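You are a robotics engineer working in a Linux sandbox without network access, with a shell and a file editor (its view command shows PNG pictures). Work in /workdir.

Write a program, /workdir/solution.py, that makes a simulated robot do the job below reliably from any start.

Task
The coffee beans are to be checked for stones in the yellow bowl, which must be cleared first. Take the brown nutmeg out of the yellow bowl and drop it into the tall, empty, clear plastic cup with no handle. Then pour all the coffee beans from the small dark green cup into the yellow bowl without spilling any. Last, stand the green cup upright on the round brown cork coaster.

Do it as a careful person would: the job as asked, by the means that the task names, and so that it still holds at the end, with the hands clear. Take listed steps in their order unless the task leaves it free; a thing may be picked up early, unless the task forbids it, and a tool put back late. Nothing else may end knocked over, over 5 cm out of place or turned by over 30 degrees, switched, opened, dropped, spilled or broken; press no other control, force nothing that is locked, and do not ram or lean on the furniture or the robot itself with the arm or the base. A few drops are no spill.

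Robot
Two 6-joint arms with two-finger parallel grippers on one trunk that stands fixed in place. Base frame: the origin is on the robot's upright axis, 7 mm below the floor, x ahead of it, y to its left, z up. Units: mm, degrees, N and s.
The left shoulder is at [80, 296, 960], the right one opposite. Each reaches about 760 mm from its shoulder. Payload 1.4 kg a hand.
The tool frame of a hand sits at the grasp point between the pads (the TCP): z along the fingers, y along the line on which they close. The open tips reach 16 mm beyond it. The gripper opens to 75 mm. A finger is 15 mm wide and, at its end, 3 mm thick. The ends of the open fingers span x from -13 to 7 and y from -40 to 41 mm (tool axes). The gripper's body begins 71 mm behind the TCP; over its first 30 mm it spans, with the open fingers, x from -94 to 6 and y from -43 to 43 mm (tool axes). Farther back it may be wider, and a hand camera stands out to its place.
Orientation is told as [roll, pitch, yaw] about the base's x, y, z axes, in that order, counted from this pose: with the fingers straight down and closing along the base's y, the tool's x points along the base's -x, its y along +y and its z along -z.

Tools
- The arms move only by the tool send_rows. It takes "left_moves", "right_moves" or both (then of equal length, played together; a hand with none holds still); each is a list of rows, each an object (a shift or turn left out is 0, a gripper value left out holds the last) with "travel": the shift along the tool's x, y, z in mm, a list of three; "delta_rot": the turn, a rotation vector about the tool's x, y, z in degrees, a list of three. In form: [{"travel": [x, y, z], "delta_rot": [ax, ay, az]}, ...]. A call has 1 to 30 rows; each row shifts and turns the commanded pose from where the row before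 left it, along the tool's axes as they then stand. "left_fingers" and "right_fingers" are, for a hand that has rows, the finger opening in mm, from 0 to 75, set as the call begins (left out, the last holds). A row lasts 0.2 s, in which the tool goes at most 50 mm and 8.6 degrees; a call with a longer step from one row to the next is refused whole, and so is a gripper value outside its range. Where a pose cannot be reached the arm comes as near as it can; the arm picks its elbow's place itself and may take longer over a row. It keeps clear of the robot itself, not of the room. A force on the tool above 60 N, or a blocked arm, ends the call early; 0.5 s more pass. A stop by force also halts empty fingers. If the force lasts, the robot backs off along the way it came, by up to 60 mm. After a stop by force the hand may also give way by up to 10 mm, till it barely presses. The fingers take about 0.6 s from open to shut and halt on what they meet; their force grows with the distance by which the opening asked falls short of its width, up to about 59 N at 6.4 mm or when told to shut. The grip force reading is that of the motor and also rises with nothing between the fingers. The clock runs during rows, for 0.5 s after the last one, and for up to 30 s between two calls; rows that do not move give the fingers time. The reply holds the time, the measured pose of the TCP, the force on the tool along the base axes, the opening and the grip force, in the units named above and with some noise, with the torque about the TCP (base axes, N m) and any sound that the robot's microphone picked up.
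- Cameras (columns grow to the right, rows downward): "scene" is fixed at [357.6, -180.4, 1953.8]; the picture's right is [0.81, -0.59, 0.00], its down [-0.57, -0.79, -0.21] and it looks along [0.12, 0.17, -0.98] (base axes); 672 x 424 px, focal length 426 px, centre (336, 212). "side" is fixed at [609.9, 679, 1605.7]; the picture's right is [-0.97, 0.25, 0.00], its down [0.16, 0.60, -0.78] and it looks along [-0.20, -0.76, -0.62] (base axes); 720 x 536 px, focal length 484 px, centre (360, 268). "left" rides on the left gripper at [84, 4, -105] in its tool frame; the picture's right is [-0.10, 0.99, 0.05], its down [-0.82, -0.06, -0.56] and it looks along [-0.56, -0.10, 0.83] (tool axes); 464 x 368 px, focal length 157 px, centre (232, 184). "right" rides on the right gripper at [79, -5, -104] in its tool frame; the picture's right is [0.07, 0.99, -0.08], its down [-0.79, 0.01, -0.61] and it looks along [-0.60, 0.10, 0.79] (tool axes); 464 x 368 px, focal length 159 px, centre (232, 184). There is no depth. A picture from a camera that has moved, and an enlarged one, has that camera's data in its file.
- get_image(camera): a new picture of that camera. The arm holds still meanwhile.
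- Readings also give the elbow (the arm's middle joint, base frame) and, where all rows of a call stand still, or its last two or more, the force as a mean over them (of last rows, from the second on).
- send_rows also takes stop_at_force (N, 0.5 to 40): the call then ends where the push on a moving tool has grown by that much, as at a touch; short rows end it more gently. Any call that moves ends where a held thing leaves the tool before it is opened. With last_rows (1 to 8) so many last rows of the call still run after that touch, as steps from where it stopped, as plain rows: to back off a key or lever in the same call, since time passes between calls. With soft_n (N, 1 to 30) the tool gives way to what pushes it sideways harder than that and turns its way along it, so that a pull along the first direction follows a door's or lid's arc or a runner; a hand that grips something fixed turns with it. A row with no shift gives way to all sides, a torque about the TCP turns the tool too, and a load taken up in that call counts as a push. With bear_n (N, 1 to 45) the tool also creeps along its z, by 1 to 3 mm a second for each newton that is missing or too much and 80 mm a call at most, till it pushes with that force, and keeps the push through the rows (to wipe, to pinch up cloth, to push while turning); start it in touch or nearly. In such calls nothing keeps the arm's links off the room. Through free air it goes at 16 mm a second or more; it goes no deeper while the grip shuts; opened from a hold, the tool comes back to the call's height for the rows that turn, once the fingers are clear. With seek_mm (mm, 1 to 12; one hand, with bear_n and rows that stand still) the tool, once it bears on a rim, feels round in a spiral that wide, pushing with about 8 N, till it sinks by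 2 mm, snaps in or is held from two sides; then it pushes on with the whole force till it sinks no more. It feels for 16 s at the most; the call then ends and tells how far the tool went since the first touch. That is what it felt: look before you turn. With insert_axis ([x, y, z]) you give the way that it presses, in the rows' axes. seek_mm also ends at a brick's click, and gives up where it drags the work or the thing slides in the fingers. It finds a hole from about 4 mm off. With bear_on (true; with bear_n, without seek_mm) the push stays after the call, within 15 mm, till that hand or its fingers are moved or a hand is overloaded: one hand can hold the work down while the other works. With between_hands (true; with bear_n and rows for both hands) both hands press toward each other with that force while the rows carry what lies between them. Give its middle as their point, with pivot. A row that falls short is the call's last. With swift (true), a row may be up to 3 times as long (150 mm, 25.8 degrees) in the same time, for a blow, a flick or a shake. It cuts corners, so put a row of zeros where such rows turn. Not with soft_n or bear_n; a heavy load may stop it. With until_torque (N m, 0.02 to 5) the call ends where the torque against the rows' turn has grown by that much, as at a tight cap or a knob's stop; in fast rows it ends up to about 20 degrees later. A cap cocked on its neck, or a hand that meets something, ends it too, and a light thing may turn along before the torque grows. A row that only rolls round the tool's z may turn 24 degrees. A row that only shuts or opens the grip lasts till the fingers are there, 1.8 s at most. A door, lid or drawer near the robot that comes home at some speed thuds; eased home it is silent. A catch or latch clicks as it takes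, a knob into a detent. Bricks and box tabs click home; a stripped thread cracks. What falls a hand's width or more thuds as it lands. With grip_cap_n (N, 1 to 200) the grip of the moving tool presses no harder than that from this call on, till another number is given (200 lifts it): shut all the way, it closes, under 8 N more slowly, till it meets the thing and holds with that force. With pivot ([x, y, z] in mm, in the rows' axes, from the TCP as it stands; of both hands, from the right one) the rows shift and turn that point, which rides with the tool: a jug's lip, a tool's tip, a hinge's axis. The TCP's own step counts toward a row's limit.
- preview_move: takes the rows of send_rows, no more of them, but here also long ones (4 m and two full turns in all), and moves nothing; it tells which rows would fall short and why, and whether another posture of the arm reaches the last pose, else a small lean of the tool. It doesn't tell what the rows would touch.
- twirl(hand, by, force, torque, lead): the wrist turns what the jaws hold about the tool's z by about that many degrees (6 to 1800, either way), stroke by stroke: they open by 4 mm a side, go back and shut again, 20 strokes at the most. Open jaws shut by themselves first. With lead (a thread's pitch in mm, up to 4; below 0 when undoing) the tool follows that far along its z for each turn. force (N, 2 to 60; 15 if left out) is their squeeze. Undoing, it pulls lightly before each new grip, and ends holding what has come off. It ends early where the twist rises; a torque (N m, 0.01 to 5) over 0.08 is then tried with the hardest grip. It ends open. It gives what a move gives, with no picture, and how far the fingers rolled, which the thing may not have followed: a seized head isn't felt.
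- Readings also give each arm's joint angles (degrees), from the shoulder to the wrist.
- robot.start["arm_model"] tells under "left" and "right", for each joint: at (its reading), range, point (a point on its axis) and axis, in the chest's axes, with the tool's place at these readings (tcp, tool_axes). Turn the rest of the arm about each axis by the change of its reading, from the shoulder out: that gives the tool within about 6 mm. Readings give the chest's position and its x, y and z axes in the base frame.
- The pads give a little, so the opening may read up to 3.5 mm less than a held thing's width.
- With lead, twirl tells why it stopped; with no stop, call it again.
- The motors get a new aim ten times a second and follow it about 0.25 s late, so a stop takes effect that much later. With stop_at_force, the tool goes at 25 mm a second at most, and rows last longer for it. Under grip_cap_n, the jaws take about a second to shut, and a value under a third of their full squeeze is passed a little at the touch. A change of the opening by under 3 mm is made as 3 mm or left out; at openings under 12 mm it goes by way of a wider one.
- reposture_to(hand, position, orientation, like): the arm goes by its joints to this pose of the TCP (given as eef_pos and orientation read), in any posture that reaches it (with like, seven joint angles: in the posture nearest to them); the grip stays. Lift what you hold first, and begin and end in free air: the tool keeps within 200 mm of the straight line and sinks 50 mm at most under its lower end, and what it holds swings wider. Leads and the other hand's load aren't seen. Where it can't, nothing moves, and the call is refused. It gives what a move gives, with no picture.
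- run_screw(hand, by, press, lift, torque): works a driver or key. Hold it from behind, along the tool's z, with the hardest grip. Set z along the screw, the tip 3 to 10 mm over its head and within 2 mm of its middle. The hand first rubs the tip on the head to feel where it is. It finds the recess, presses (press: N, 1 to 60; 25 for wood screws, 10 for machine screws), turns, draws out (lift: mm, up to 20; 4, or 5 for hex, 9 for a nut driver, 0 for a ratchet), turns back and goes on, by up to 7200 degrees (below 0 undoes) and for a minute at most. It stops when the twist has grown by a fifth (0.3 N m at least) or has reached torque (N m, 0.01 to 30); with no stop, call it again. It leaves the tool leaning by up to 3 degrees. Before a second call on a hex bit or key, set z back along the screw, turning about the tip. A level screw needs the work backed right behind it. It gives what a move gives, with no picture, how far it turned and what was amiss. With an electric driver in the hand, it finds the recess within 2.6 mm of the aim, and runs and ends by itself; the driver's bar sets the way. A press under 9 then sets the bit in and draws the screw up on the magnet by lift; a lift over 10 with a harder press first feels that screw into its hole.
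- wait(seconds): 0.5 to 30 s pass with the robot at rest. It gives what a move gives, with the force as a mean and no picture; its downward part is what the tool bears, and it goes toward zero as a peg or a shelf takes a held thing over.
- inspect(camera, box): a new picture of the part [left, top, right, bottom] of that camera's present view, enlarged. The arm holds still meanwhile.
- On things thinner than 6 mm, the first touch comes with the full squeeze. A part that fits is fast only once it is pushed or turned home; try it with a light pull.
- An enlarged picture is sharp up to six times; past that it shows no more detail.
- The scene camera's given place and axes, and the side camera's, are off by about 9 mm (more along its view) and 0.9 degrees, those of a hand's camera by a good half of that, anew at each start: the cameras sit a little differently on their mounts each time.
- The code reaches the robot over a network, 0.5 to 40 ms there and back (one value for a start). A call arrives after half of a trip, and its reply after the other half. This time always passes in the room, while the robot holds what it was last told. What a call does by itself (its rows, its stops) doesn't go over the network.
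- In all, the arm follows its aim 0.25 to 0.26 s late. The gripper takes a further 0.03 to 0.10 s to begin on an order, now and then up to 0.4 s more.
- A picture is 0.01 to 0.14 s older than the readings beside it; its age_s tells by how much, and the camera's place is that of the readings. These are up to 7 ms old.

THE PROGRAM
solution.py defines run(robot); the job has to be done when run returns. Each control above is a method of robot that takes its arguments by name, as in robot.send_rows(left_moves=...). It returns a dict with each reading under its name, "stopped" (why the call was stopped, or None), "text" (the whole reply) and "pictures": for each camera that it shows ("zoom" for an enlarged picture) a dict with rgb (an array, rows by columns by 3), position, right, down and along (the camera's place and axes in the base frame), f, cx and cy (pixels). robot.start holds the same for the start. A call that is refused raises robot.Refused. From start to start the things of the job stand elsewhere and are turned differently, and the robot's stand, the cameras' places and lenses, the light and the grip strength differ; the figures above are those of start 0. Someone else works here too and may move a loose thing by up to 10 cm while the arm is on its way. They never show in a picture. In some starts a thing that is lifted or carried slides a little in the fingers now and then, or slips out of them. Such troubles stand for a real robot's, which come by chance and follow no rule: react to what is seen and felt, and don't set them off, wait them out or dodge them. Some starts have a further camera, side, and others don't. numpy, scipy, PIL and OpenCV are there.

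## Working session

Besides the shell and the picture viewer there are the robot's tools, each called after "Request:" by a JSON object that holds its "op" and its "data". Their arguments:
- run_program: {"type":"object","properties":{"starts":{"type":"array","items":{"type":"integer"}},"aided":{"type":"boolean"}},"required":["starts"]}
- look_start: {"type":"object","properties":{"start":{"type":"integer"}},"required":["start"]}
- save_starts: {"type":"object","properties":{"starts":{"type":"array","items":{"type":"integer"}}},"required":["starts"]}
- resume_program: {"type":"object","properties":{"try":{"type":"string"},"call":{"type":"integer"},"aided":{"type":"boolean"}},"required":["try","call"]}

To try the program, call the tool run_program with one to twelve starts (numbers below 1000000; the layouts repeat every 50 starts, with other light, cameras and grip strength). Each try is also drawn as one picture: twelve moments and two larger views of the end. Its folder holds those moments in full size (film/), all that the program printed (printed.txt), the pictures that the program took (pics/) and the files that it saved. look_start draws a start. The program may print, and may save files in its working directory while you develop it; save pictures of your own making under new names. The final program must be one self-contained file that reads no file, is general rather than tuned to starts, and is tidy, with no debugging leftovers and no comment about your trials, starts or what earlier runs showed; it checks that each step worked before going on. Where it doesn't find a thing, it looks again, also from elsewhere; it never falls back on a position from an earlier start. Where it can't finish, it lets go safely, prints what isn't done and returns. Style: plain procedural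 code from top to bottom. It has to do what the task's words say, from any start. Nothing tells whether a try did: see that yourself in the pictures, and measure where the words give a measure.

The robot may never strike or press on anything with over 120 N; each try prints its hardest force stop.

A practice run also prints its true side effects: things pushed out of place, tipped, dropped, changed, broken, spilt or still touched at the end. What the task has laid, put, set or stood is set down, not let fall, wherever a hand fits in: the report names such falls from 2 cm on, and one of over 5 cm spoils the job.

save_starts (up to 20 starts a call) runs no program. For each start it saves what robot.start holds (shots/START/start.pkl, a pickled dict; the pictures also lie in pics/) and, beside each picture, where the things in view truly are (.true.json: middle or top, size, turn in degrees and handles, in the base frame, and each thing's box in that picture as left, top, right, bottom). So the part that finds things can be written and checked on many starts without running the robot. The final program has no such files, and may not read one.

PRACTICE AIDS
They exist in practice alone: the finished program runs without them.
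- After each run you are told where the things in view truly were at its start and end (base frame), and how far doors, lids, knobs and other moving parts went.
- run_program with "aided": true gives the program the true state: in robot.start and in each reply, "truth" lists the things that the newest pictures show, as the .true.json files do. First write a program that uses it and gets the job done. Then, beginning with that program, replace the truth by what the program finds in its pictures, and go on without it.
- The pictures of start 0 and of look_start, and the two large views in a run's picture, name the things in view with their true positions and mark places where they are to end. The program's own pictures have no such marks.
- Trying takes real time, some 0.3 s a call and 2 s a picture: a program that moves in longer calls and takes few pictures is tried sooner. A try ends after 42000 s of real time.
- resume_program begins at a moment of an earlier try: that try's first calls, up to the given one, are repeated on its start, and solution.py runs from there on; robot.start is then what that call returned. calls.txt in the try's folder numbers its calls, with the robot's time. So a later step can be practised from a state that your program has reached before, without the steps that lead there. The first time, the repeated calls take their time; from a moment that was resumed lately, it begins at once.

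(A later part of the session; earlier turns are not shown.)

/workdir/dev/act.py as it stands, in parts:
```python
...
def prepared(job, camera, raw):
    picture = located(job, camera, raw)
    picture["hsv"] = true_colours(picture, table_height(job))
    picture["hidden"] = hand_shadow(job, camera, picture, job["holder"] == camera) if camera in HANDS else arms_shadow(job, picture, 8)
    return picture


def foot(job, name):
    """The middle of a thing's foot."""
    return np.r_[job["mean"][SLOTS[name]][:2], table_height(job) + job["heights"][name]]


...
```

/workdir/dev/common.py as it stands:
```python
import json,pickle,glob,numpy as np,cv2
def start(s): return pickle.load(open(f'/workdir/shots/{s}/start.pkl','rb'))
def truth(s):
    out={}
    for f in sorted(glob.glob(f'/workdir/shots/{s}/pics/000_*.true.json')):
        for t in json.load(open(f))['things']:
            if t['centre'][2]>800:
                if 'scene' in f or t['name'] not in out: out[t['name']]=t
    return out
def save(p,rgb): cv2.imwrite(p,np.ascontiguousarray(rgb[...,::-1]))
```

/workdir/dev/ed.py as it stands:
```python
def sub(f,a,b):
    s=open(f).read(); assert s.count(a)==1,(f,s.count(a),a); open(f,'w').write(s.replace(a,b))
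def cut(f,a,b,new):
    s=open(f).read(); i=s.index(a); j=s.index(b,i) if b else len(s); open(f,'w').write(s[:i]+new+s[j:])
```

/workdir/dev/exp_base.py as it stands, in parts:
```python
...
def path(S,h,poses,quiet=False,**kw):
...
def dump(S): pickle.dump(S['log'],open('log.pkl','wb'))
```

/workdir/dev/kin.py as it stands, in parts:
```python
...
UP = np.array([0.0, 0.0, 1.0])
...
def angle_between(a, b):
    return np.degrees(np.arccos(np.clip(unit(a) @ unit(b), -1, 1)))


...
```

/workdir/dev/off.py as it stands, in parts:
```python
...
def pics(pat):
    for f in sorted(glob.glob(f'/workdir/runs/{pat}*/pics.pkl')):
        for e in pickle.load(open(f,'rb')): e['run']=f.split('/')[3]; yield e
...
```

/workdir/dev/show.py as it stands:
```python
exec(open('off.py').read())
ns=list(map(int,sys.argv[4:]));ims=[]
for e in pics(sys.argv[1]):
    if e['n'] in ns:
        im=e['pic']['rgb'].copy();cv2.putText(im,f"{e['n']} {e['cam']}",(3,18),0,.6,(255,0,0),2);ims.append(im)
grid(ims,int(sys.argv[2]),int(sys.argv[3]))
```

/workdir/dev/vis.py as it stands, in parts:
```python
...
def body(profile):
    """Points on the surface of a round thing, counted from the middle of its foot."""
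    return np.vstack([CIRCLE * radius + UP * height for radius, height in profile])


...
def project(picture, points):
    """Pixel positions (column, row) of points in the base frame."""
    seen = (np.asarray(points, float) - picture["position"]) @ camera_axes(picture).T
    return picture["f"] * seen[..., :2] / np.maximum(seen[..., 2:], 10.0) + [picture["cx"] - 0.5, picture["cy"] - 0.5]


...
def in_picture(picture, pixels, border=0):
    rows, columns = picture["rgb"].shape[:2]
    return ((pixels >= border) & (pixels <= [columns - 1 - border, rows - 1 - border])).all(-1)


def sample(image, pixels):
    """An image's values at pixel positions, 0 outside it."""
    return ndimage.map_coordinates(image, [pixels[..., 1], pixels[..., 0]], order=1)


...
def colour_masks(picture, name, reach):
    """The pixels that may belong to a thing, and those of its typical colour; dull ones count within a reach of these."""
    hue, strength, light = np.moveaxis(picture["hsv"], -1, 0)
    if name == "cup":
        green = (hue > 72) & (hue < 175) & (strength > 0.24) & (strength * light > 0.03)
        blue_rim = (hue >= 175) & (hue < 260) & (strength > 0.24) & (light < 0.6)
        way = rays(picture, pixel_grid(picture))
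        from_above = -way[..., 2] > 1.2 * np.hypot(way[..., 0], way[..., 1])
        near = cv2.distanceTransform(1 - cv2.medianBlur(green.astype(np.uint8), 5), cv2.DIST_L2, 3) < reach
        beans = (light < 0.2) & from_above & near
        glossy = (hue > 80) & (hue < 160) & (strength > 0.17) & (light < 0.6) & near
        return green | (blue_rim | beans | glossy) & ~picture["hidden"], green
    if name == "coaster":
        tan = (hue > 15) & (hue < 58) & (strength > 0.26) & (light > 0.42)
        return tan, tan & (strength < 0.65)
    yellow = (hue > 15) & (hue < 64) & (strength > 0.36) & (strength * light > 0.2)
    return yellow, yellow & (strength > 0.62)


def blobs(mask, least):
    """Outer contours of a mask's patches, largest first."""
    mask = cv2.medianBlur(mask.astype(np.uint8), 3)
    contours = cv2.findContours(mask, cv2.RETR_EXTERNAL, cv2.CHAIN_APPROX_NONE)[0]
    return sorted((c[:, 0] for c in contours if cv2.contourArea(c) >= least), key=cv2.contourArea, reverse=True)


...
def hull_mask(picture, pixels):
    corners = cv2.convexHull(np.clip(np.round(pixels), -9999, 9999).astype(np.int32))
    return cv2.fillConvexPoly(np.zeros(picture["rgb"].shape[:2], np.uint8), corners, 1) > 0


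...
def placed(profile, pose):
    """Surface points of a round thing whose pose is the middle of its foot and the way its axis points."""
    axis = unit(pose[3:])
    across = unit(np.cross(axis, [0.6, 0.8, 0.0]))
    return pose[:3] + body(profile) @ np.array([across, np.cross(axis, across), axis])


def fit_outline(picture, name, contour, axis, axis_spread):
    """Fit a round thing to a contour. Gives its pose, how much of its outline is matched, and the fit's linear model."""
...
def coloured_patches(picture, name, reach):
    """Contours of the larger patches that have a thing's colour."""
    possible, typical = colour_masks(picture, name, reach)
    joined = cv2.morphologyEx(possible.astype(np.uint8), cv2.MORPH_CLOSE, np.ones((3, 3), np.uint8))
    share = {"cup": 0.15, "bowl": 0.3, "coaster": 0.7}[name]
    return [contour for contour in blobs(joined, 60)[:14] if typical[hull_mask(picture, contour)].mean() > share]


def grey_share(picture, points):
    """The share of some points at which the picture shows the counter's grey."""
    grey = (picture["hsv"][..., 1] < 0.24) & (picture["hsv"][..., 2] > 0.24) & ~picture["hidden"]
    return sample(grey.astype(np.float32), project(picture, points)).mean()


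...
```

Request:
{"op": "run_program", "data": {"starts": [3002,3015,3017,3018,3020,3021,3023,3024,3025,3026,3028,3029]}}

```text
start 3002: the program ran to its end; ended at 212 s after 271 calls; force stops 0; side effects: none; picture: runs/033_start3002/film.png
truly, at the start (base frame, mm): nutmeg middle [546.0, 68.0, 894.0], turned -84.0 degrees; shaker cup middle [498.0, -174.0, 956.0], turned -94.0 degrees; coffee bean cup middle [482.0, 237.0, 913.0], turned -34.0 degrees; yellow bowl middle [546.0, 68.0, 911.0], turned -84.0 degrees; coaster middle [493.0, 425.0, 883.0], turned -65.0 degrees; tall glass middle [396.0, 243.0, 648.0], turned -54.0 degrees; tall glass middle [447.0, 121.0, 648.0], turned 37.0 degrees; plate middle [461.0, 414.0, 668.0], turned -43.0 degrees; glass middle [471.0, -242.0, 628.0], turned 117.0 degrees; plate middle [460.0, 414.0, 663.0], turned 46.0 degrees; plate middle [460.0, 413.0, 657.0], turned -118.0 degrees; ramekin middle [460.0, -365.0, 603.0], turned -76.0 degrees; plate middle [460.0, 414.0, 650.0], turned -19.0 degrees; plate middle [460.0, 413.0, 645.0], turned 133.0 degrees; tall glass middle [524.0, 230.0, 648.0], turned -170.0 degrees; plate middle [461.0, 414.0, 639.0], turned -95.0 degrees
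truly, at the end (base frame, mm): nutmeg middle [516.0, -188.0, 894.0], turned -124.0 degrees; shaker cup middle [498.0, -173.0, 956.0], turned -94.0 degrees; coffee bean cup middle [500.0, 423.0, 919.0], turned 40.0 degrees; yellow bowl middle [548.0, 69.0, 911.0], turned -84.0 degrees; coaster middle [493.0, 426.0, 883.0], turned -65.0 degrees; microwave door middle [333.0, -631.0, 1106.0], turned to 0.0 degrees (shut 0.0, open 100.0); microwave time dial middle [82.0, -631.0, 1111.0], turned to -0.0 degrees (shut 0.0, open 330.0); coffee tin middle [488.0, 635.0, 926.0], turned -67.0 degrees
truly, parts that move: microwave door turns from 0 (shut) to 100 (open) degrees: 0 at the start, 0 to 0 on the way, 0 at the end; microwave stop button slides from 0 (shut) to 2 (open) mm: -0 at the start, -0 to -0 on the way, -0 at the end; microwave time dial turns from 0 (shut) to 330 (open) degrees: -0 at the start, -0 to -0 on the way, -0 at the end; microwave start button slides from 0 (shut) to 2 (open) mm: -0 at the start, -0 to -0 on the way, -0 at the end; milk frother switch slides from 0 (shut) to 16 (open) mm: 0 at the start, 0 to 0 on the way, 0 at the end

start 3015: the program ran to its end; ended at 131 s after 94 calls; force stops 0; side effects: none; picture: runs/033_start3015/film.png
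truly, at the start (base frame, mm): nutmeg middle [554.0, -69.0, 889.0], turned -96.0 degrees; shaker cup middle [500.0, -339.0, 951.0], turned 71.0 degrees; coffee bean cup middle [444.0, 115.0, 909.0], turned 36.0 degrees; yellow bowl middle [554.0, -69.0, 907.0], turned -96.0 degrees; coaster middle [627.0, 332.0, 879.0], turned 89.0 degrees; glass middle [419.0, -331.0, 624.0], turned 105.0 degrees; glass middle [436.0, -241.0, 624.0], turned 99.0 degrees; plate middle [544.0, 313.0, 663.0], turned -55.0 degrees; plate middle [544.0, 313.0, 658.0], turned 34.0 degrees; tall glass middle [446.0, 140.0, 644.0], turned 12.0 degrees; ramekin middle [383.0, -450.0, 599.0], turned -88.0 degrees; plate middle [544.0, 312.0, 652.0], turned -130.0 degrees; glass middle [445.0, -151.0, 624.0], turned 61.0 degrees; plate middle [544.0, 313.0, 646.0], turned -31.0 degrees; plate middle [543.0, 313.0, 640.0], turned 122.0 degrees; plate middle [544.0, 313.0, 635.0], turned -106.0 degrees
truly, at the end (base frame, mm): nutmeg middle [495.0, -342.0, 889.0], turned -117.0 degrees; shaker cup middle [500.0, -339.0, 951.0], turned 71.0 degrees; coffee bean cup middle [629.0, 333.0, 915.0], turned -156.0 degrees; yellow bowl middle [554.0, -68.0, 907.0], turned -96.0 degrees; coaster middle [627.0, 332.0, 879.0], turned 89.0 degrees; microwave door middle [203.0, -683.0, 1102.0], turned to 0.0 degrees (shut 0.0, open 100.0); coffee tin middle [614.0, 498.0, 921.0], turned -79.0 degrees
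truly, parts that move: milk frother switch slides from 0 (shut) to 16 (open) mm: 0 at the start, 0 to 0 on the way, 0 at the end; microwave door turns from 0 (shut) to 100 (open) degrees: 0 at the start, 0 to 0 on the way, 0 at the end; coffee maker switch slides from 0 (shut) to 16 (open) mm: 0 at the start, 0 to 0 on the way, 0 at the end

start 3017: the program ran to its end; ended at 154 s after 119 calls; force stops 0; side effects: none; picture: runs/033_start3017/film.png
truly, at the start (base frame, mm): nutmeg middle [510.0, -159.0, 900.0], turned -91.0 degrees; shaker cup middle [476.0, -319.0, 962.0], turned 104.0 degrees; coffee bean cup middle [645.0, -1.0, 920.0], turned -13.0 degrees; yellow bowl middle [510.0, -159.0, 918.0], turned -91.0 degrees; coaster middle [431.0, 130.0, 890.0], turned 35.0 degrees; microwave door middle [220.0, -640.0, 1113.0], turned to 0.0 degrees (shut 0.0, open 100.0); coffee tin middle [516.0, 411.0, 933.0], turned -73.0 degrees; microwave stop button middle [-7.0, -621.0, 1022.0], slid to -0.0 (shut 0.0, open 2.0); microwave start button middle [-51.0, -621.0, 1022.0], slid to -0.0 (shut 0.0, open 2.0); plate middle [466.0, 383.0, 675.0], turned -50.0 degrees; plate middle [466.0, 384.0, 669.0], turned 40.0 degrees; plate middle [466.0, 383.0, 663.0], turned -124.0 degrees; plate middle [466.0, 384.0, 657.0], turned -26.0 degrees; tall glass middle [413.0, 181.0, 655.0], turned -21.0 degrees; plate middle [465.0, 383.0, 651.0], turned 127.0 degrees; plate middle [466.0, 384.0, 646.0], turned -101.0 degrees
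truly, at the end (base frame, mm): nutmeg middle [460.0, -322.0, 900.0], turned -123.0 degrees; shaker cup middle [476.0, -319.0, 962.0], turned 104.0 degrees; coffee bean cup middle [433.0, 132.0, 926.0], turned -8.0 degrees; yellow bowl middle [510.0, -159.0, 918.0], turned -91.0 degrees; coaster middle [431.0, 128.0, 890.0], turned 36.0 degrees; coffee tin middle [516.0, 411.0, 933.0], turned -73.0 degrees; microwave door middle [220.0, -640.0, 1113.0], turned to 0.0 degrees (shut 0.0, open 100.0); microwave stop button middle [-7.0, -621.0, 1022.0], slid to -0.0 (shut 0.0, open 2.0)
truly, parts that move: microwave door turns from 0 (shut) to 100 (open) degrees: 0 at the start, 0 to 0 on the way, 0 at the end; microwave stop button slides from 0 (shut) to 2 (open) mm: -0 at the start, -0 to -0 on the way, -0 at the end; microwave start button slides from 0 (shut) to 2 (open) mm: -0 at the start, -0 to -0 on the way, -0 at the end; milk frother switch slides from 0 (shut) to 16 (open) mm: 0 at the start, 0 to 0 on the way, 0 at the end; coffee maker switch slides from 0 (shut) to 16 (open) mm: 0 at the start, 0 to 0 on the way, 0 at the end

start 3018: the program ran to its end; ended at 117 s after 90 calls; force stops 0; side effects: none; picture: runs/033_start3018/film.png
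truly, at the start (base frame, mm): nutmeg middle [504.0, 30.0, 885.0], turned -90.0 degrees; shaker cup middle [439.0, -285.0, 947.0], turned -30.0 degrees; coffee bean cup middle [366.0, 157.0, 904.0], turned -125.0 degrees; yellow bowl middle [504.0, 30.0, 902.0], turned -90.0 degrees; coaster middle [473.0, 295.0, 875.0], turned 136.0 degrees; microwave door middle [220.0, -629.0, 1098.0], turned to 0.0 degrees (shut 0.0, open 100.0); coffee tin middle [504.0, 600.0, 917.0], turned -73.0 degrees; toaster oven door middle [207.0, -680.0, 1360.0], turned to -0.0 degrees (shut 0.0, open 88.0); plate middle [454.0, 397.0, 659.0], turned -49.0 degrees; tall glass middle [357.0, 204.0, 639.0], turned -9.0 degrees; plate middle [453.0, 397.0, 636.0], turned 128.0 degrees; clear jug middle [699.0, 437.0, 947.0], turned 180.0 degrees
truly, at the end (base frame, mm): nutmeg middle [440.0, -283.0, 885.0], turned -130.0 degrees; shaker cup middle [439.0, -285.0, 947.0], turned -30.0 degrees; coffee bean cup middle [475.0, 298.0, 910.0], turned -105.0 degrees; yellow bowl middle [504.0, 30.0, 902.0], turned -90.0 degrees; coaster middle [474.0, 295.0, 875.0], turned 136.0 degrees; microwave door middle [220.0, -629.0, 1098.0], turned to 0.0 degrees (shut 0.0, open 100.0); coffee tin middle [504.0, 600.0, 917.0], turned -73.0 degrees
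truly, parts that move: microwave door turns from 0 (shut) to 100 (open) degrees: 0 at the start, 0 to 0 on the way, 0 at the end; toaster oven door turns from 0 (shut) to 88 (open) degrees: -0 at the start, -0 to -0 on the way, -0 at the end; milk frother switch slides from 0 (shut) to 16 (open) mm: 0 at the start, 0 to 0 on the way, 0 at the end; milk frother whisk turns from 0 (shut) to 360 (open) degrees: 0 at the start, 0 to 0 on the way, 0 at the end; coffee maker switch slides from 0 (shut) to 16 (open) mm: 0 at the start, 0 to 0 on the way, 0 at the end

start 3020: the program ran to its end; ended at 132 s after 102 calls; force stops 0; side effects: none; picture: runs/033_start3020/film.png
truly, at the start (base frame, mm): nutmeg middle [582.0, -112.0, 892.0], turned -86.0 degrees; shaker cup middle [448.0, -301.0, 954.0], turned -39.0 degrees; coffee bean cup middle [491.0, 24.0, 912.0], turned -28.0 degrees; yellow bowl middle [582.0, -112.0, 910.0], turned -86.0 degrees; coaster middle [599.0, 224.0, 882.0], turned -125.0 degrees; coffee tin middle [543.0, 457.0, 924.0], turned -69.0 degrees; glass middle [461.0, -329.0, 627.0], turned 121.0 degrees; glass middle [497.0, -419.0, 627.0], turned 115.0 degrees; plate middle [508.0, 237.0, 667.0], turned -45.0 degrees; plate middle [508.0, 237.0, 661.0], turned 44.0 degrees; plate middle [508.0, 237.0, 655.0], turned -120.0 degrees; plate middle [508.0, 237.0, 649.0], turned -21.0 degrees; plate middle [508.0, 237.0, 643.0], turned 132.0 degrees; plate middle [508.0, 237.0, 638.0], turned -96.0 degrees; ramekin middle [481.0, -542.0, 602.0], turned -78.0 degrees; plate middle [508.0, 237.0, 632.0], turned 13.0 degrees
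truly, at the end (base frame, mm): 
truly, parts that move: milk frother switch slides from 0 (shut) to 16 (open) mm: 0 at the start, 0 to 0 on the way, 0 at the end; microwave door turns from 0 (shut) to 100 (open) degrees: 0 at the start, 0 to 0 on the way, 0 at the end

start 3021: the program ran to its end; ended at 131 s after 98 calls; force stops 0; side effects: none; picture: runs/033_start3021/film.png
truly, at the start (base frame, mm): nutmeg middle [555.0, -64.0, 902.0], turned -85.0 degrees; shaker cup middle [561.0, -240.0, 964.0], turned -131.0 degrees; coffee bean cup middle [565.0, 207.0, 922.0], turned 149.0 degrees; yellow bowl middle [555.0, -64.0, 920.0], turned -85.0 degrees; coaster middle [431.0, 278.0, 892.0], turned -135.0 degrees; coffee tin middle [509.0, 504.0, 935.0], turned -68.0 degrees; tall glass middle [469.0, 228.0, 657.0], turned -22.0 degrees; plate middle [516.0, 405.0, 677.0], turned -45.0 degrees; plate middle [516.0, 405.0, 671.0], turned 45.0 degrees; plate middle [516.0, 405.0, 665.0], turned -119.0 degrees; glass middle [501.0, -268.0, 637.0], turned 99.0 degrees; plate middle [516.0, 405.0, 659.0], turned -21.0 degrees; plate middle [516.0, 405.0, 653.0], turned 132.0 degrees; tall glass middle [468.0, 132.0, 657.0], turned 71.0 degrees; plate middle [516.0, 405.0, 648.0], turned -96.0 degrees; plate middle [516.0, 405.0, 642.0], turned 14.0 degrees
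truly, at the end (base frame, mm): nutmeg middle [486.0, -195.0, 902.0], turned -91.0 degrees; shaker cup middle [488.0, -194.0, 964.0], turned -131.0 degrees; coffee bean cup middle [432.0, 281.0, 928.0], turned 32.0 degrees; yellow bowl middle [555.0, -64.0, 920.0], turned -85.0 degrees; coaster middle [435.0, 277.0, 892.0], turned -135.0 degrees; microwave door middle [366.0, -637.0, 1115.0], turned to 0.0 degrees (shut 0.0, open 100.0); coffee tin middle [509.0, 504.0, 935.0], turned -68.0 degrees; microwave stop button middle [138.0, -639.0, 1024.0], slid to -0.0 (shut 0.0, open 2.0); microwave start button middle [94.0, -642.0, 1024.0], slid to -0.0 (shut 0.0, open 2.0)
truly, parts that move: microwave stop button slides from 0 (shut) to 2 (open) mm: -0 at the start, -0 to -0 on the way, -0 at the end; microwave door turns from 0 (shut) to 100 (open) degrees: 0 at the start, 0 to 0 on the way, 0 at the end; microwave start button slides from 0 (shut) to 2 (open) mm: -0 at the start, -0 to -0 on the way, -0 at the end; milk frother switch slides from 0 (shut) to 16 (open) mm: 0 at the start, 0 to 0 on the way, 0 at the end

start 3023: the program ran to its end; ended at 124 s after 95 calls; force stops 0; side effects: none; picture: runs/033_start3023/film.png
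truly, at the start (base frame, mm): nutmeg middle [545.0, -34.0, 893.0], turned -96.0 degrees; shaker cup middle [527.0, -268.0, 955.0], turned -170.0 degrees; coffee bean cup middle [462.0, 189.0, 913.0], turned -67.0 degrees; yellow bowl middle [545.0, -34.0, 911.0], turned -96.0 degrees; coaster middle [631.0, 221.0, 883.0], turned -97.0 degrees; microwave door middle [189.0, -664.0, 1106.0], turned to 0.0 degrees (shut 0.0, open 100.0); coffee tin middle [608.0, 532.0, 925.0], turned -79.0 degrees; toaster oven door middle [171.0, -713.0, 1369.0], turned to -0.0 degrees (shut 0.0, open 88.0); plate middle [535.0, 330.0, 667.0], turned -56.0 degrees; plate middle [535.0, 330.0, 662.0], turned 34.0 degrees; plate middle [535.0, 330.0, 656.0], turned -130.0 degrees; plate middle [535.0, 330.0, 650.0], turned -32.0 degrees; plate middle [534.0, 330.0, 644.0], turned 121.0 degrees; tall glass middle [452.0, 148.0, 648.0], turned -13.0 degrees
truly, at the end (base frame, mm): nutmeg middle [543.0, -254.0, 897.0], turned 44.0 degrees; shaker cup middle [527.0, -268.0, 955.0], turned -170.0 degrees; coffee bean cup middle [631.0, 225.0, 919.0], turned -46.0 degrees; yellow bowl middle [547.0, -34.0, 911.0], turned -96.0 degrees; coaster middle [631.0, 221.0, 883.0], turned -97.0 degrees; microwave door middle [189.0, -664.0, 1106.0], turned to 0.0 degrees (shut 0.0, open 100.0); coffee tin middle [608.0, 532.0, 925.0], turned -79.0 degrees
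truly, parts that move: microwave door turns from 0 (shut) to 100 (open) degrees: 0 at the start, 0 to 0 on the way, 0 at the end; toaster oven door turns from 0 (shut) to 88 (open) degrees: -0 at the start, -0 to -0 on the way, -0 at the end; milk frother switch slides from 0 (shut) to 16 (open) mm: 0 at the start, 0 to 0 on the way, 0 at the end; coffee maker switch slides from 0 (shut) to 16 (open) mm: 0 at the start, 0 to 0 on the way, 0 at the end

start 3024: the program ran to its end; ended at 121 s after 99 calls; force stops 0; side effects: none; picture: runs/033_start3024/film.png
truly, at the start (base frame, mm): nutmeg middle [567.0, 30.0, 890.0], turned -86.0 degrees; shaker cup middle [509.0, -261.0, 952.0], turned -41.0 degrees; coffee bean cup middle [605.0, 206.0, 910.0], turned 34.0 degrees; yellow bowl middle [567.0, 30.0, 908.0], turned -86.0 degrees; coaster middle [614.0, 334.0, 880.0], turned 166.0 degrees; tall glass middle [455.0, 241.0, 645.0], turned 7.0 degrees; plate middle [493.0, 415.0, 664.0], turned -46.0 degrees; plate middle [493.0, 415.0, 659.0], turned 44.0 degrees; plate middle [493.0, 415.0, 653.0], turned -120.0 degrees; tall glass middle [413.0, 129.0, 645.0], turned 74.0 degrees; plate middle [493.0, 415.0, 647.0], turned -22.0 degrees; glass middle [477.0, -241.0, 625.0], turned 114.0 degrees; plate middle [492.0, 415.0, 641.0], turned 131.0 degrees; ramekin middle [461.0, -364.0, 600.0], turned -78.0 degrees; plate middle [493.0, 415.0, 635.0], turned -97.0 degrees; plate middle [493.0, 415.0, 630.0], turned 13.0 degrees
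truly, at the end (base frame, mm): nutmeg middle [507.0, -250.0, 891.0], turned 25.0 degrees; shaker cup middle [509.0, -261.0, 952.0], turned -41.0 degrees; coffee bean cup middle [616.0, 332.0, 916.0], turned 49.0 degrees; yellow bowl middle [567.0, 30.0, 908.0], turned -86.0 degrees; coaster middle [616.0, 334.0, 880.0], turned 166.0 degrees; microwave door middle [323.0, -624.0, 1103.0], turned to 0.0 degrees (shut 0.0, open 100.0); microwave time dial middle [72.0, -614.0, 1107.0], turned to -0.0 degrees (shut 0.0, open 330.0); microwave start button middle [51.0, -624.0, 1011.0], slid to -0.0 (shut 0.0, open 2.0); coffee tin middle [531.0, 599.0, 922.0], turned -69.0 degrees
truly, parts that move: microwave door turns from 0 (shut) to 100 (open) degrees: 0 at the start, 0 to 0 on the way, 0 at the end; microwave start button slides from 0 (shut) to 2 (open) mm: -0 at the start, -0 to -0 on the way, -0 at the end; microwave time dial turns from 0 (shut) to 330 (open) degrees: -0 at the start, -0 to -0 on the way, -0 at the end; milk frother switch slides from 0 (shut) to 16 (open) mm: 0 at the start, 0 to 0 on the way, 0 at the end; coffee maker switch slides from 0 (shut) to 16 (open) mm: 0 at the start, 0 to 0 on the way, 0 at the end

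start 3025: the program ran to its end; ended at 119 s after 94 calls; force stops 0; side effects: none; picture: runs/033_start3025/film.png
truly, at the start (base frame, mm): nutmeg middle [519.0, -49.0, 896.0], turned -92.0 degrees; shaker cup middle [423.0, -281.0, 958.0], turned 59.0 degrees; coffee bean cup middle [602.0, 158.0, 915.0], turned 125.0 degrees; yellow bowl middle [519.0, -49.0, 913.0], turned -92.0 degrees; coaster middle [464.0, 315.0, 886.0], turned 119.0 degrees; microwave door middle [209.0, -681.0, 1109.0], turned to 0.0 degrees (shut 0.0, open 100.0); coffee tin middle [543.0, 521.0, 928.0], turned -75.0 degrees; plate middle [486.0, 334.0, 670.0], turned -52.0 degrees; plate middle [485.0, 334.0, 665.0], turned 38.0 degrees; plate middle [485.0, 334.0, 659.0], turned -126.0 degrees; plate middle [485.0, 334.0, 652.0], turned -28.0 degrees; tall glass middle [379.0, 154.0, 650.0], turned -56.0 degrees; plate middle [485.0, 334.0, 647.0], turned 125.0 degrees; plate middle [485.0, 334.0, 635.0], turned 7.0 degrees; plate middle [485.0, 334.0, 630.0], turned -148.0 degrees; ramekin middle [373.0, -437.0, 606.0], turned -84.0 degrees
truly, at the end (base frame, mm): nutmeg middle [420.0, -284.0, 896.0], turned -137.0 degrees; shaker cup middle [423.0, -281.0, 958.0], turned 59.0 degrees; coffee bean cup middle [463.0, 316.0, 921.0], turned 155.0 degrees; yellow bowl middle [520.0, -49.0, 913.0], turned -92.0 degrees; coaster middle [464.0, 315.0, 886.0], turned 119.0 degrees; microwave door middle [209.0, -681.0, 1109.0], turned to 0.0 degrees (shut 0.0, open 100.0); coffee tin middle [543.0, 521.0, 928.0], turned -75.0 degrees
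truly, parts that move: microwave door turns from 0 (shut) to 100 (open) degrees: 0 at the start, 0 to 0 on the way, 0 at the end; milk frother switch slides from 0 (shut) to 16 (open) mm: 0 at the start, 0 to 0 on the way, 0 at the end; coffee maker switch slides from 0 (shut) to 16 (open) mm: 0 at the start, 0 to 0 on the way, 0 at the end

start 3026: the program ran to its end; ended at 204 s after 165 calls; force stops 0; side effects: none; picture: runs/033_start3026/film.png
truly, at the start (base frame, mm): nutmeg middle [582.0, -157.0, 901.0], turned -91.0 degrees; shaker cup middle [441.0, -226.0, 962.0], turned -96.0 degrees; coffee bean cup middle [665.0, 73.0, 920.0], turned 14.0 degrees; yellow bowl middle [582.0, -157.0, 918.0], turned -91.0 degrees; coaster middle [583.0, 265.0, 890.0], turned 12.0 degrees; coffee tin middle [589.0, 413.0, 933.0], turned -73.0 degrees; plate middle [537.0, 257.0, 675.0], turned -50.0 degrees; glass middle [473.0, -396.0, 635.0], turned 110.0 degrees; plate middle [537.0, 257.0, 669.0], turned 40.0 degrees; plate middle [537.0, 257.0, 663.0], turned -124.0 degrees; plate middle [537.0, 257.0, 657.0], turned -26.0 degrees; glass middle [482.0, -304.0, 635.0], turned 104.0 degrees; plate middle [536.0, 257.0, 651.0], turned 127.0 degrees; plate middle [537.0, 257.0, 646.0], turned -101.0 degrees; plate middle [537.0, 257.0, 640.0], turned 9.0 degrees; plate middle [536.0, 257.0, 635.0], turned -146.0 degrees
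truly, at the end (base frame, mm): nutmeg middle [441.0, -217.0, 905.0], turned 85.0 degrees; shaker cup middle [441.0, -226.0, 962.0], turned -96.0 degrees; coffee bean cup middle [586.0, 265.0, 926.0], turned 29.0 degrees; yellow bowl middle [584.0, -154.0, 918.0], turned -90.0 degrees; coaster middle [583.0, 265.0, 890.0], turned 12.0 degrees; coffee tin middle [589.0, 413.0, 933.0], turned -73.0 degrees
truly, parts that move: milk frother switch slides from 0 (shut) to 16 (open) mm: 0 at the start, 0 to 0 on the way, 0 at the end

start 3028: the program ran to its end; ended at 132 s after 100 calls; force stops 0; side effects: none; picture: runs/033_start3028/film.png
truly, at the start (base frame, mm): nutmeg middle [558.0, 5.0, 891.0], turned -93.0 degrees; shaker cup middle [436.0, -331.0, 953.0], turned 71.0 degrees; coffee bean cup middle [574.0, 140.0, 911.0], turned 36.0 degrees; yellow bowl middle [558.0, 5.0, 909.0], turned -93.0 degrees; coaster middle [611.0, 402.0, 881.0], turned -173.0 degrees; tall glass middle [438.0, 200.0, 645.0], turned -18.0 degrees; glass middle [438.0, -282.0, 626.0], turned 108.0 degrees; plate middle [526.0, 368.0, 665.0], turned -52.0 degrees; plate middle [526.0, 368.0, 660.0], turned 37.0 degrees; glass middle [472.0, -189.0, 626.0], turned 138.0 degrees; plate middle [526.0, 368.0, 654.0], turned -126.0 degrees; plate middle [526.0, 368.0, 648.0], turned -28.0 degrees; plate middle [526.0, 368.0, 642.0], turned 125.0 degrees; plate middle [526.0, 368.0, 636.0], turned -103.0 degrees; ramekin middle [408.0, -402.0, 601.0], turned -84.0 degrees; plate middle [526.0, 368.0, 631.0], turned 6.0 degrees
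truly, at the end (base frame, mm): nutmeg middle [447.0, -336.0, 891.0], turned -94.0 degrees; shaker cup middle [436.0, -331.0, 953.0], turned 71.0 degrees; coffee bean cup middle [607.0, 408.0, 917.0], turned -178.0 degrees; yellow bowl middle [558.0, 5.0, 909.0], turned -93.0 degrees; coaster middle [613.0, 408.0, 881.0], turned -174.0 degrees; microwave door middle [242.0, -645.0, 1104.0], turned to 0.0 degrees (shut 0.0, open 100.0); microwave time dial middle [-6.0, -608.0, 1108.0], turned to -0.0 degrees (shut 0.0, open 330.0); microwave stop button middle [16.0, -618.0, 1012.0], slid to -0.0 (shut 0.0, open 2.0); microwave start button middle [-28.0, -616.0, 1012.0], slid to -0.0 (shut 0.0, open 2.0)
truly, parts that move: milk frother switch slides from 0 (shut) to 16 (open) mm: 0 at the start, 0 to 0 on the way, 0 at the end; microwave door turns from 0 (shut) to 100 (open) degrees: 0 at the start, 0 to 0 on the way, 0 at the end; microwave time dial turns from 0 (shut) to 330 (open) degrees: -0 at the start, -0 to -0 on the way, -0 at the end; microwave stop button slides from 0 (shut) to 2 (open) mm: -0 at the start, -0 to -0 on the way, -0 at the end; microwave start button slides from 0 (shut) to 2 (open) mm: -0 at the start, -0 to -0 on the way, -0 at the end; coffee maker switch slides from 0 (shut) to 16 (open) mm: 0 at the start, 0 to 0 on the way, 0 at the end

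start 3029: the program ran to its end; ended at 172 s after 153 calls; force stops 0; side effects: none; picture: runs/033_start3029/film.png
truly, at the start (base frame, mm): nutmeg middle [558.0, -63.0, 888.0], turned -96.0 degrees; shaker cup middle [555.0, -265.0, 950.0], turned -110.0 degrees; coffee bean cup middle [697.0, 97.0, 908.0], turned 53.0 degrees; yellow bowl middle [558.0, -63.0, 906.0], turned -96.0 degrees; coaster middle [533.0, 306.0, 878.0], turned -133.0 degrees; glass middle [425.0, -312.0, 623.0], turned 105.0 degrees; glass middle [396.0, -209.0, 623.0], turned 86.0 degrees; ramekin middle [388.0, -430.0, 598.0], turned -88.0 degrees; plate middle [551.0, 332.0, 662.0], turned -55.0 degrees; tall glass middle [521.0, -326.0, 643.0], turned -161.0 degrees; tall glass middle [480.0, 165.0, 643.0], turned -18.0 degrees; plate middle [551.0, 332.0, 657.0], turned 34.0 degrees; plate middle [550.0, 331.0, 651.0], turned -130.0 degrees; plate middle [551.0, 332.0, 645.0], turned -31.0 degrees; tall glass middle [534.0, -232.0, 643.0], turned -14.0 degrees; plate middle [550.0, 332.0, 639.0], turned 121.0 degrees
truly, at the end (base frame, mm): nutmeg middle [558.0, -268.0, 888.0], turned -88.0 degrees; shaker cup middle [555.0, -265.0, 950.0], turned -110.0 degrees; coffee bean cup middle [538.0, 307.0, 914.0], turned 84.0 degrees; yellow bowl middle [558.0, -62.0, 906.0], turned -96.0 degrees; coaster middle [535.0, 305.0, 878.0], turned -133.0 degrees; microwave door middle [208.0, -664.0, 1101.0], turned to 0.0 degrees (shut 0.0, open 100.0); coffee tin middle [620.0, 504.0, 920.0], turned -79.0 degrees
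truly, parts that move: milk frother switch slides from 0 (shut) to 16 (open) mm: 0 at the start, 0 to 0 on the way, 0 at the end; microwave door turns from 0 (shut) to 100 (open) degrees: 0 at the start, 0 to 0 on the way, 0 at the end; coffee maker switch slides from 0 (shut) to 16 (open) mm: 0 at the start, 0 to 0 on the way, 0 at the end
```

```bash
cd /workdir/dev && python3 an2.py 033 1100; cat ../runs/033*/printed.txt
```

```text
3002 | #25 shaker jump 14; takeLp; pour; #110 e[2,-1,13]; #111 e[2,0,14]; off13; takeLr; #146 find(coaster)=N; #146 approach(left,coaster,=N; #146 set_cup_down()=F; #158 find(coaster)=N; #171 find(coaster)=N; #193 find(coaster)=N; #193 approach(left,coaster,=N; #193 set_cup_down()=F; #205 find(coaster)=N; #217 coaster jump 398; #232 find(coaster)=N; #232 approach(left,coaster,=N; #232 set_cup_down()=F; #244 find(coaster)=N; #246 coaster jump 398; off14
3015 | takeLp; pour; #74 w68.2>67.2; #78 w67.2>66.0; #87 e[3,1,14]; #88 e[3,1,15]; off4
3017 | #30 cup jump 41; #39 cup jump 40; takeLr; #62 w68.3>67.3; takeLp; pour; off4
3018 | takeLp; pour; #80 w64.9>63.8; off5
3020 | #70 w65.2>66.7; takeLp; #72 w66.7>66.1; pour; #95 e[3,2,13]; off2
3021 | #24 shaker jump 86; takeLp; pour; #91 e[3,-2,12]; off6
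3023 | takeLp; pour; #88 e[3,-1,11]; #89 e[3,-1,11]; #94 cup jump 16; off4
3024 | takeLp; #65 w65.4>64.0; pour; #86 w64.0>62.8; #88 slid[6,-9,0,0]; off0
3025 | takeLp; #65 w68.2>66.6; #74 w66.5>65.4; pour; #78 w65.4>63.8; #83 slid[7,-8,0,0]; #87 e[2,-2,12]; off1
3026 | takeLr; takeLp; #127 approach(left,bowl,f)=N; pour; #127 pour()=F; pour; off3
3028 | takeLp; #65 w67.6>66.4; pour; #92 e[2,3,12]; #93 e[2,4,16]; off5
3029 | #33 shaker jump 16; takeLr; takeLp; #124 w66.9>65.7; pour; #132 w65.6>64.7; off5
```

View /workdir/runs/033_start3020/film.png

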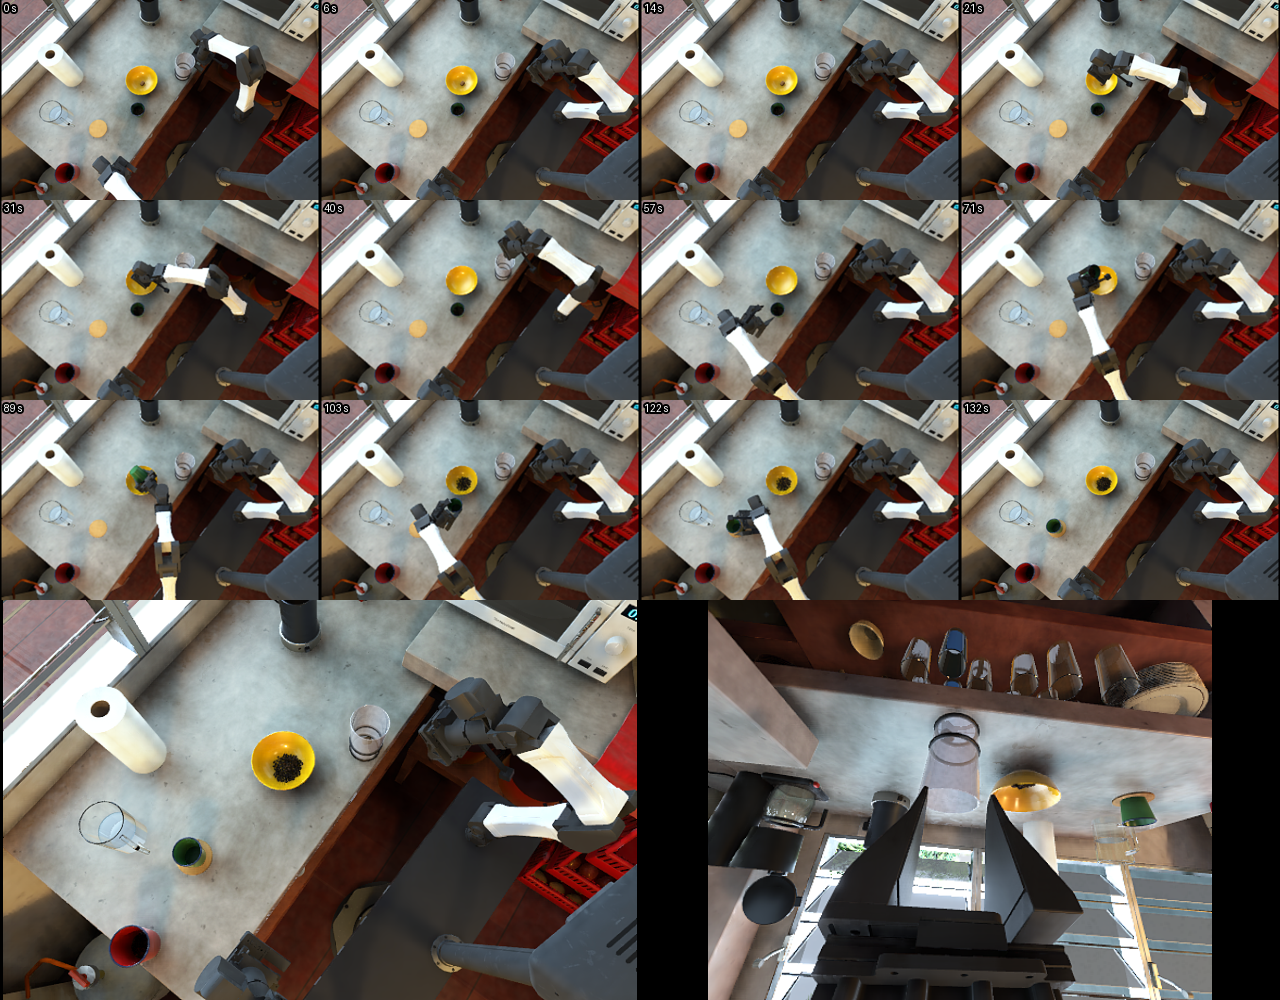

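```bash
cd /workdir/dev && sed 's/  */ /g' ../runs/033_start3002/log.txt | grep -v "^#.* [lr] t" | cut -c1-150 | awk '/^#10[0-9] /{f=1} f' | sed 's/ z 8.*//' | grep -v "== travel" | head -150 | cut -c1-120 | awk 'NR<45 || /coaster/'
```

```text
#103 LOOK scene coaster(0.74)[472.8 437.1]x1.016
 == find (coaster) -> . 0.2s
#105 LOOK scene coaster(0.99)[475.1 438.5]x1.012
#106 LOOK left coaster(1.15)[475.4 438.5]x1.011
 == measure_held_cup () -> True [-32.2 0. 37. 39.4 0. -41.2] 0.1s
 == approach (left,coaster,f) -> {cost:9.80,goal:([473.9 440.3 931.8],arr),start:([388.5 411.8 971.8],arr)} 0.8s
#114 LOOK left cup(0.96)[478.1 439.7]x0.996
 == lower_and_let_go (6.00) -> True 0.2s
 == set_cup_down () -> True 0.9s
#116 LOOK scene cup(0.95)[487. 441.9]x0.994
 == find (cup) -> . 0.2s
#117 LOOK scene cup(0.98)[486.1 441.3]x0.993
 == off_centre () -> 13.20 0.4s
 == choose_grip (list16) -> (11.77,left,[27.8 0. 39.3 -0.6 0. -0.8]) 0.0s
#120 LOOK scene
#121 LOOK left cup(0.89)[486.2 441.2]x0.993
 == approach (left,cup,f) -> {cost:2.86,goal:([482.4 439.8 931.5],arr),start:([ 449.2 427.7 1008.6],arr)} 0.6s
#123 LOOK left cup(1.11)[486.3 440.1]x0.993
#127 LOOK left cup(1.09)[487.1 440.6]x0.992
 == measure_held_cup () -> True [ 28.5 0. 41.6 -36.2 0. -44.1] 0.1s
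 == take_cup (left,[27.8 0. 39.3 -0.6 0. -0.8]) -> True 0.8s
#133 LOOK scene
#134 LOOK left
#135 LOOK scene
#136 LOOK scene
#137 LOOK scene
#138 LOOK scene
#139 LOOK scene
#140 LOOK side
#141 LOOK side
#142 LOOK side
#143 LOOK side
#144 LOOK side bowl(0.88)[528.9 77.9]x0.990
#145 LOOK right bowl(0.71)[530.1 78. ]x0.990
#146 LOOK left
 == find (coaster) -> None 2.1s
 == approach (left,coaster,f) -> None 2.7s
 == set_cup_down () -> False 2.7s
#147 LOOK scene
#148 LOOK scene
#149 LOOK scene
#150 LOOK scene
#151 LOOK scene
#152 LOOK side
 == find (coaster) -> None 2.2s
 == find (coaster) -> None 2.1s
#178 LOOK side coaster(0.75)[473.7 436.5]x1.017
 == find (coaster) -> . 1.2s
 == find (coaster) -> None 2.1s
 == approach (left,coaster,f) -> None 2.7s
 == find (coaster) -> None 2.1s
#217 LOOK right coaster(0.72)[440.1 39.9]x0.913 bowl(1.13)[531.6 79.3]x0.985
 == find (coaster) -> . 2.3s
 == find (coaster) -> None 2.3s
 == approach (left,coaster,f) -> None 2.9s
 == find (coaster) -> None 2.4s
#246 LOOK scene coaster(0.89)[472.2 436.2]x0.994
 == find (coaster) -> . 0.3s
```

```bash
cd /workdir/dev && python3 show.py 033_start3002 4 390 103 105 133 134 135 140 178 217
```

```text
(no output)
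```

View /workdir/dev/m.png

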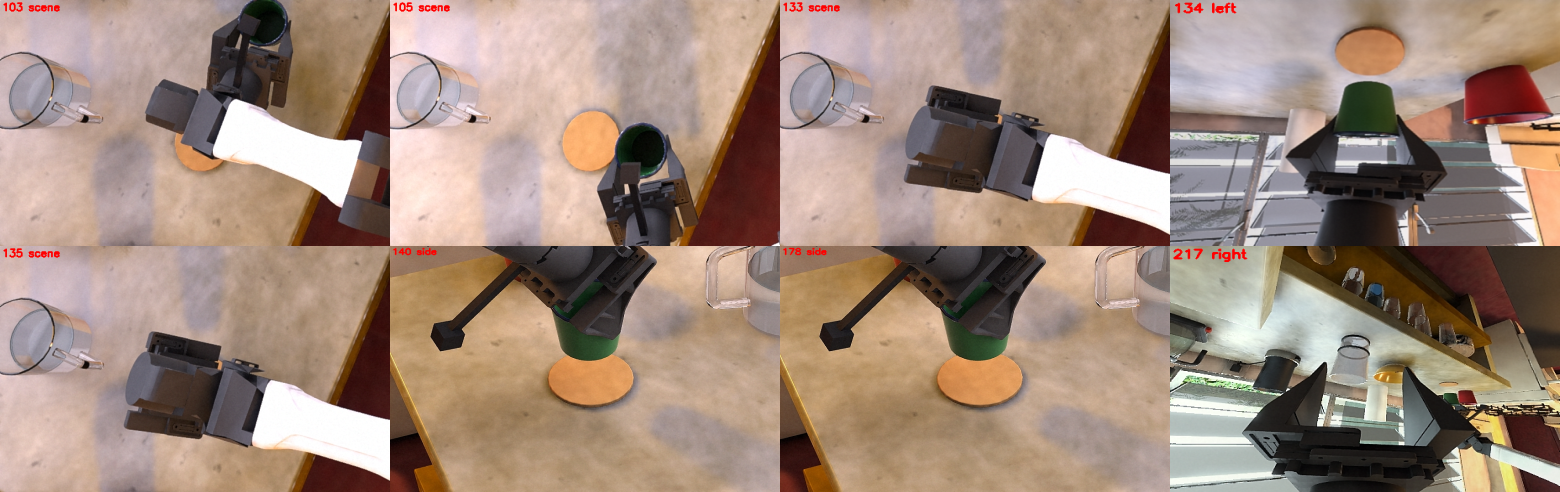

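```bash
cd /workdir/dev && nproc && cat > t35.py <<'E'
exec(open('off.py').read())
from multiprocessing import Pool
def work(d):
    out=[]
    for e in pics(d.split('/')[-1]):
        job=e['job']
        if 'coaster' not in job['known'] or 'counter' not in job or e['n']<12: continue
        if job['heights']['cup']>0 and not job['holder']: continue
        try: p=prepared(job,e['cam'],e['pic'])
        except Exception as x: continue
        c=foot(job,'coaster')+6*UP
        if angle_between(p['position']-c,UP)>68 or (c-p['position'])@p['along']<30: continue
        inn=project(p,c+body([(10,0),(25,0),(35,0)]));ring=project(p,c+body([(60,-6),(66,-6)]))
        if not in_picture(p,ring).all() or sample(p['hidden'].astype(np.float32),inn).mean()>.1: continue
        h,s,v=np.moveaxis(p['hsv'],-1,0);red=s*np.clip(1-h/60,0,1)
        out.append((e['run'],e['n'],e['cam'],np.percentile(sample(red,inn),30),np.percentile(sample(red,ring),80),np.median(sample(h,inn)),np.median(sample(s,inn))))
    return out
with Pool(4) as P: R=sum(P.map(work,[d for d in sorted(glob.glob('../runs/0[23]*')) if os.path.exists(d+'/pics.pkl')]),[])
pickle.dump(R,open('t35.pkl','wb'))
for cam in('scene','side','left','right'):
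    A=np.array([r[3:] for r in R if r[2]==cam]);print(cam,len(A));print(np.percentile(A,[1,5,25,50,75,95,99],axis=0).T*[[100],[100],[1],[100]])
E
time python3 t35.py
```

```text
2
scene 568
[[ 5.3 13.7 18.8 20.9 22.6 25.2 26.4]
 [ 0.   0.   1.   2.1  3.9  7.1 15. ]
 [25.4 28.8 31.1 33.  35.  37.2 42.5]
 [35.6 38.3 43.6 47.3 50.  55.6 58. ]]
side 133
[[ 3.6  4.  18.4 20.5 22.9 23.9 25.6]
 [ 0.   0.   1.8  4.8  7.1 16.5 21.8]
 [29.1 30.2 33.1 34.1 36.3 40.7 41.2]
 [12.4 13.4 42.7 49.6 52.  55.1 55.6]]
left 200
[[  0.    0.    2.9  18.3  21.2  24.1  25.6]
 [  0.    0.    0.9   6.6  19.   24.2  26.9]
 [ 27.3  29.   31.3  33.9  37.4 203.5 214.9]
 [  3.3   4.9  34.5  45.1  49.9  53.4  55.3]]
right 44
[[  0.    0.    0.   14.3  18.9  20.8  23.2]
 [  0.    0.    1.2   4.7  14.6  21.   22.1]
 [ 28.8  29.9  31.7  34.8  40.1 200.5 209.8]
 [  1.    1.1   7.2  37.6  44.3  48.5  51. ]]
real	2m22.164s
user	4m25.946s
sys	0m8.491s
```

```bash
cd /workdir/dev && cp vis.py vis_prev.py && python3 - <<'E'
from ed import *
sub('vis.py','''    """The pixels that may belong to a thing, and those of its typical colour; dull ones count within a reach of these."""''','''    """Masks of the pixels that may belong to a thing, and that of its typical colour; dull pixels count within a reach of these."""''')
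sub('vis.py','''        return green | (blue_rim | beans | glossy) & ~picture["hidden"], green''','''        return [green | (blue_rim | beans | glossy) & ~picture["hidden"]], green''')
sub('vis.py','''        return tan, tan & (strength < 0.65)''','''        redness = tan * strength * (1 - hue / 60)  # in warm light the counter is tan too, but less red
        return [tan, redness > 0.15], (redness > 0.11) & (strength < 0.65)''')
sub('vis.py','''    return yellow, yellow & (strength > 0.62)''','''    return [yellow], yellow & (strength > 0.62)''')
sub('vis.py','''    possible, typical = colour_masks(picture, name, reach)
    joined = cv2.morphologyEx(possible.astype(np.uint8), cv2.MORPH_CLOSE, np.ones((3, 3), np.uint8))
    share = {"cup": 0.15, "bowl": 0.3, "coaster": 0.7}[name]
    return [contour for contour in blobs(joined, 60)[:14] if typical[hull_mask(picture, contour)].mean() > share]''','''    masks, typical = colour_masks(picture, name, reach)
    joined = [cv2.morphologyEx(mask.astype(np.uint8), cv2.MORPH_CLOSE, np.ones((3, 3), np.uint8)) for mask in masks]
    share = {"cup": 0.15, "bowl": 0.3, "coaster": 0.7}[name]
    return [contour for mask in joined for contour in blobs(mask, 60)[:14] if typical[hull_mask(picture, contour)].mean() > share]''')
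E
cat > t36.py <<'E'
exec(open('off.py').read())
for e in pics('033_start3002'):
    if e['n'] in (134,140,146,152,178,217,193,232):
        job=e['job'];p=prepared(job,e['cam'],e['pic']);print(e['n'],e['cam'],end=': ')
        for c in coloured_patches(p,'coaster',10):
            f=fit_outline(p,'coaster',c,UP,.03)
            if f and f['match']>.5:
                ring=project(p,placed([(56.,0)],f['pose']));h,s,v=np.moveaxis(p['hsv'],-1,0)
                print(f['pose'][:3].round(),f"m{f['match']:.2f} fill{f['fill']:.2f} grey{grey_share(p,placed([(56.,0)],f['pose'])):.2f}",np.percentile(sample(s,ring),[15,50,85])*100,end='; ')
        print()
E
python3 t36.py
```

```text
134 left: [479. 437. 875.] m0.90 fill1.02 grey0.92 [ 3.7  7.3 11.9]; 
140 side: [477. 454. 858.] m0.98 fill1.16 grey0.72 [ 1.9 13.5 31. ]; [481. 470. 841.] m1.07 fill1.00 grey0.73 [ 2.6 14.  29.6]; [ 546. 1849. -166.] m0.80 fill1.51 grey0.00 [26.  44.2 51.4]; 
146 left: [479. 437. 875.] m0.91 fill1.01 grey0.92 [ 3.6  7.3 11.4]; 
152 side: [480. 460. 853.] m0.97 fill1.17 grey0.71 [ 1.7 14.9 31. ]; [482. 471. 841.] m1.08 fill1.00 grey0.71 [ 2.  15.  30.9]; [ 557. 1958. -258.] m1.00 fill1.39 grey0.00 [41.  46.6 54.1]; 
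178 side: [470. 418. 898.] m0.75 fill1.06 grey0.75 [ 2.7 15.2 28.6]; [483. 469. 844.] m1.07 fill1.00 grey0.71 [ 1.8 14.7 29.8]; [ 527. 1679.  -14.] m0.78 fill0.67 grey0.00 [18.7 43.8 49.9]; 
193 left: [480. 438. 875.] m0.83 fill0.98 grey0.94 [ 3.8  5.7 11.8]; 
217 right: [469. 453. 870.] m1.08 fill0.83 grey0.24 [15. 27. 38.]; 
232 left: [545. 127. 753.] m0.56 fill0.75 grey0.19 [20.5 41.7 65.5]; [466. 433. 853.] m1.03 fill0.93 grey0.36 [ 9.5 25.7 38.9]; 
```

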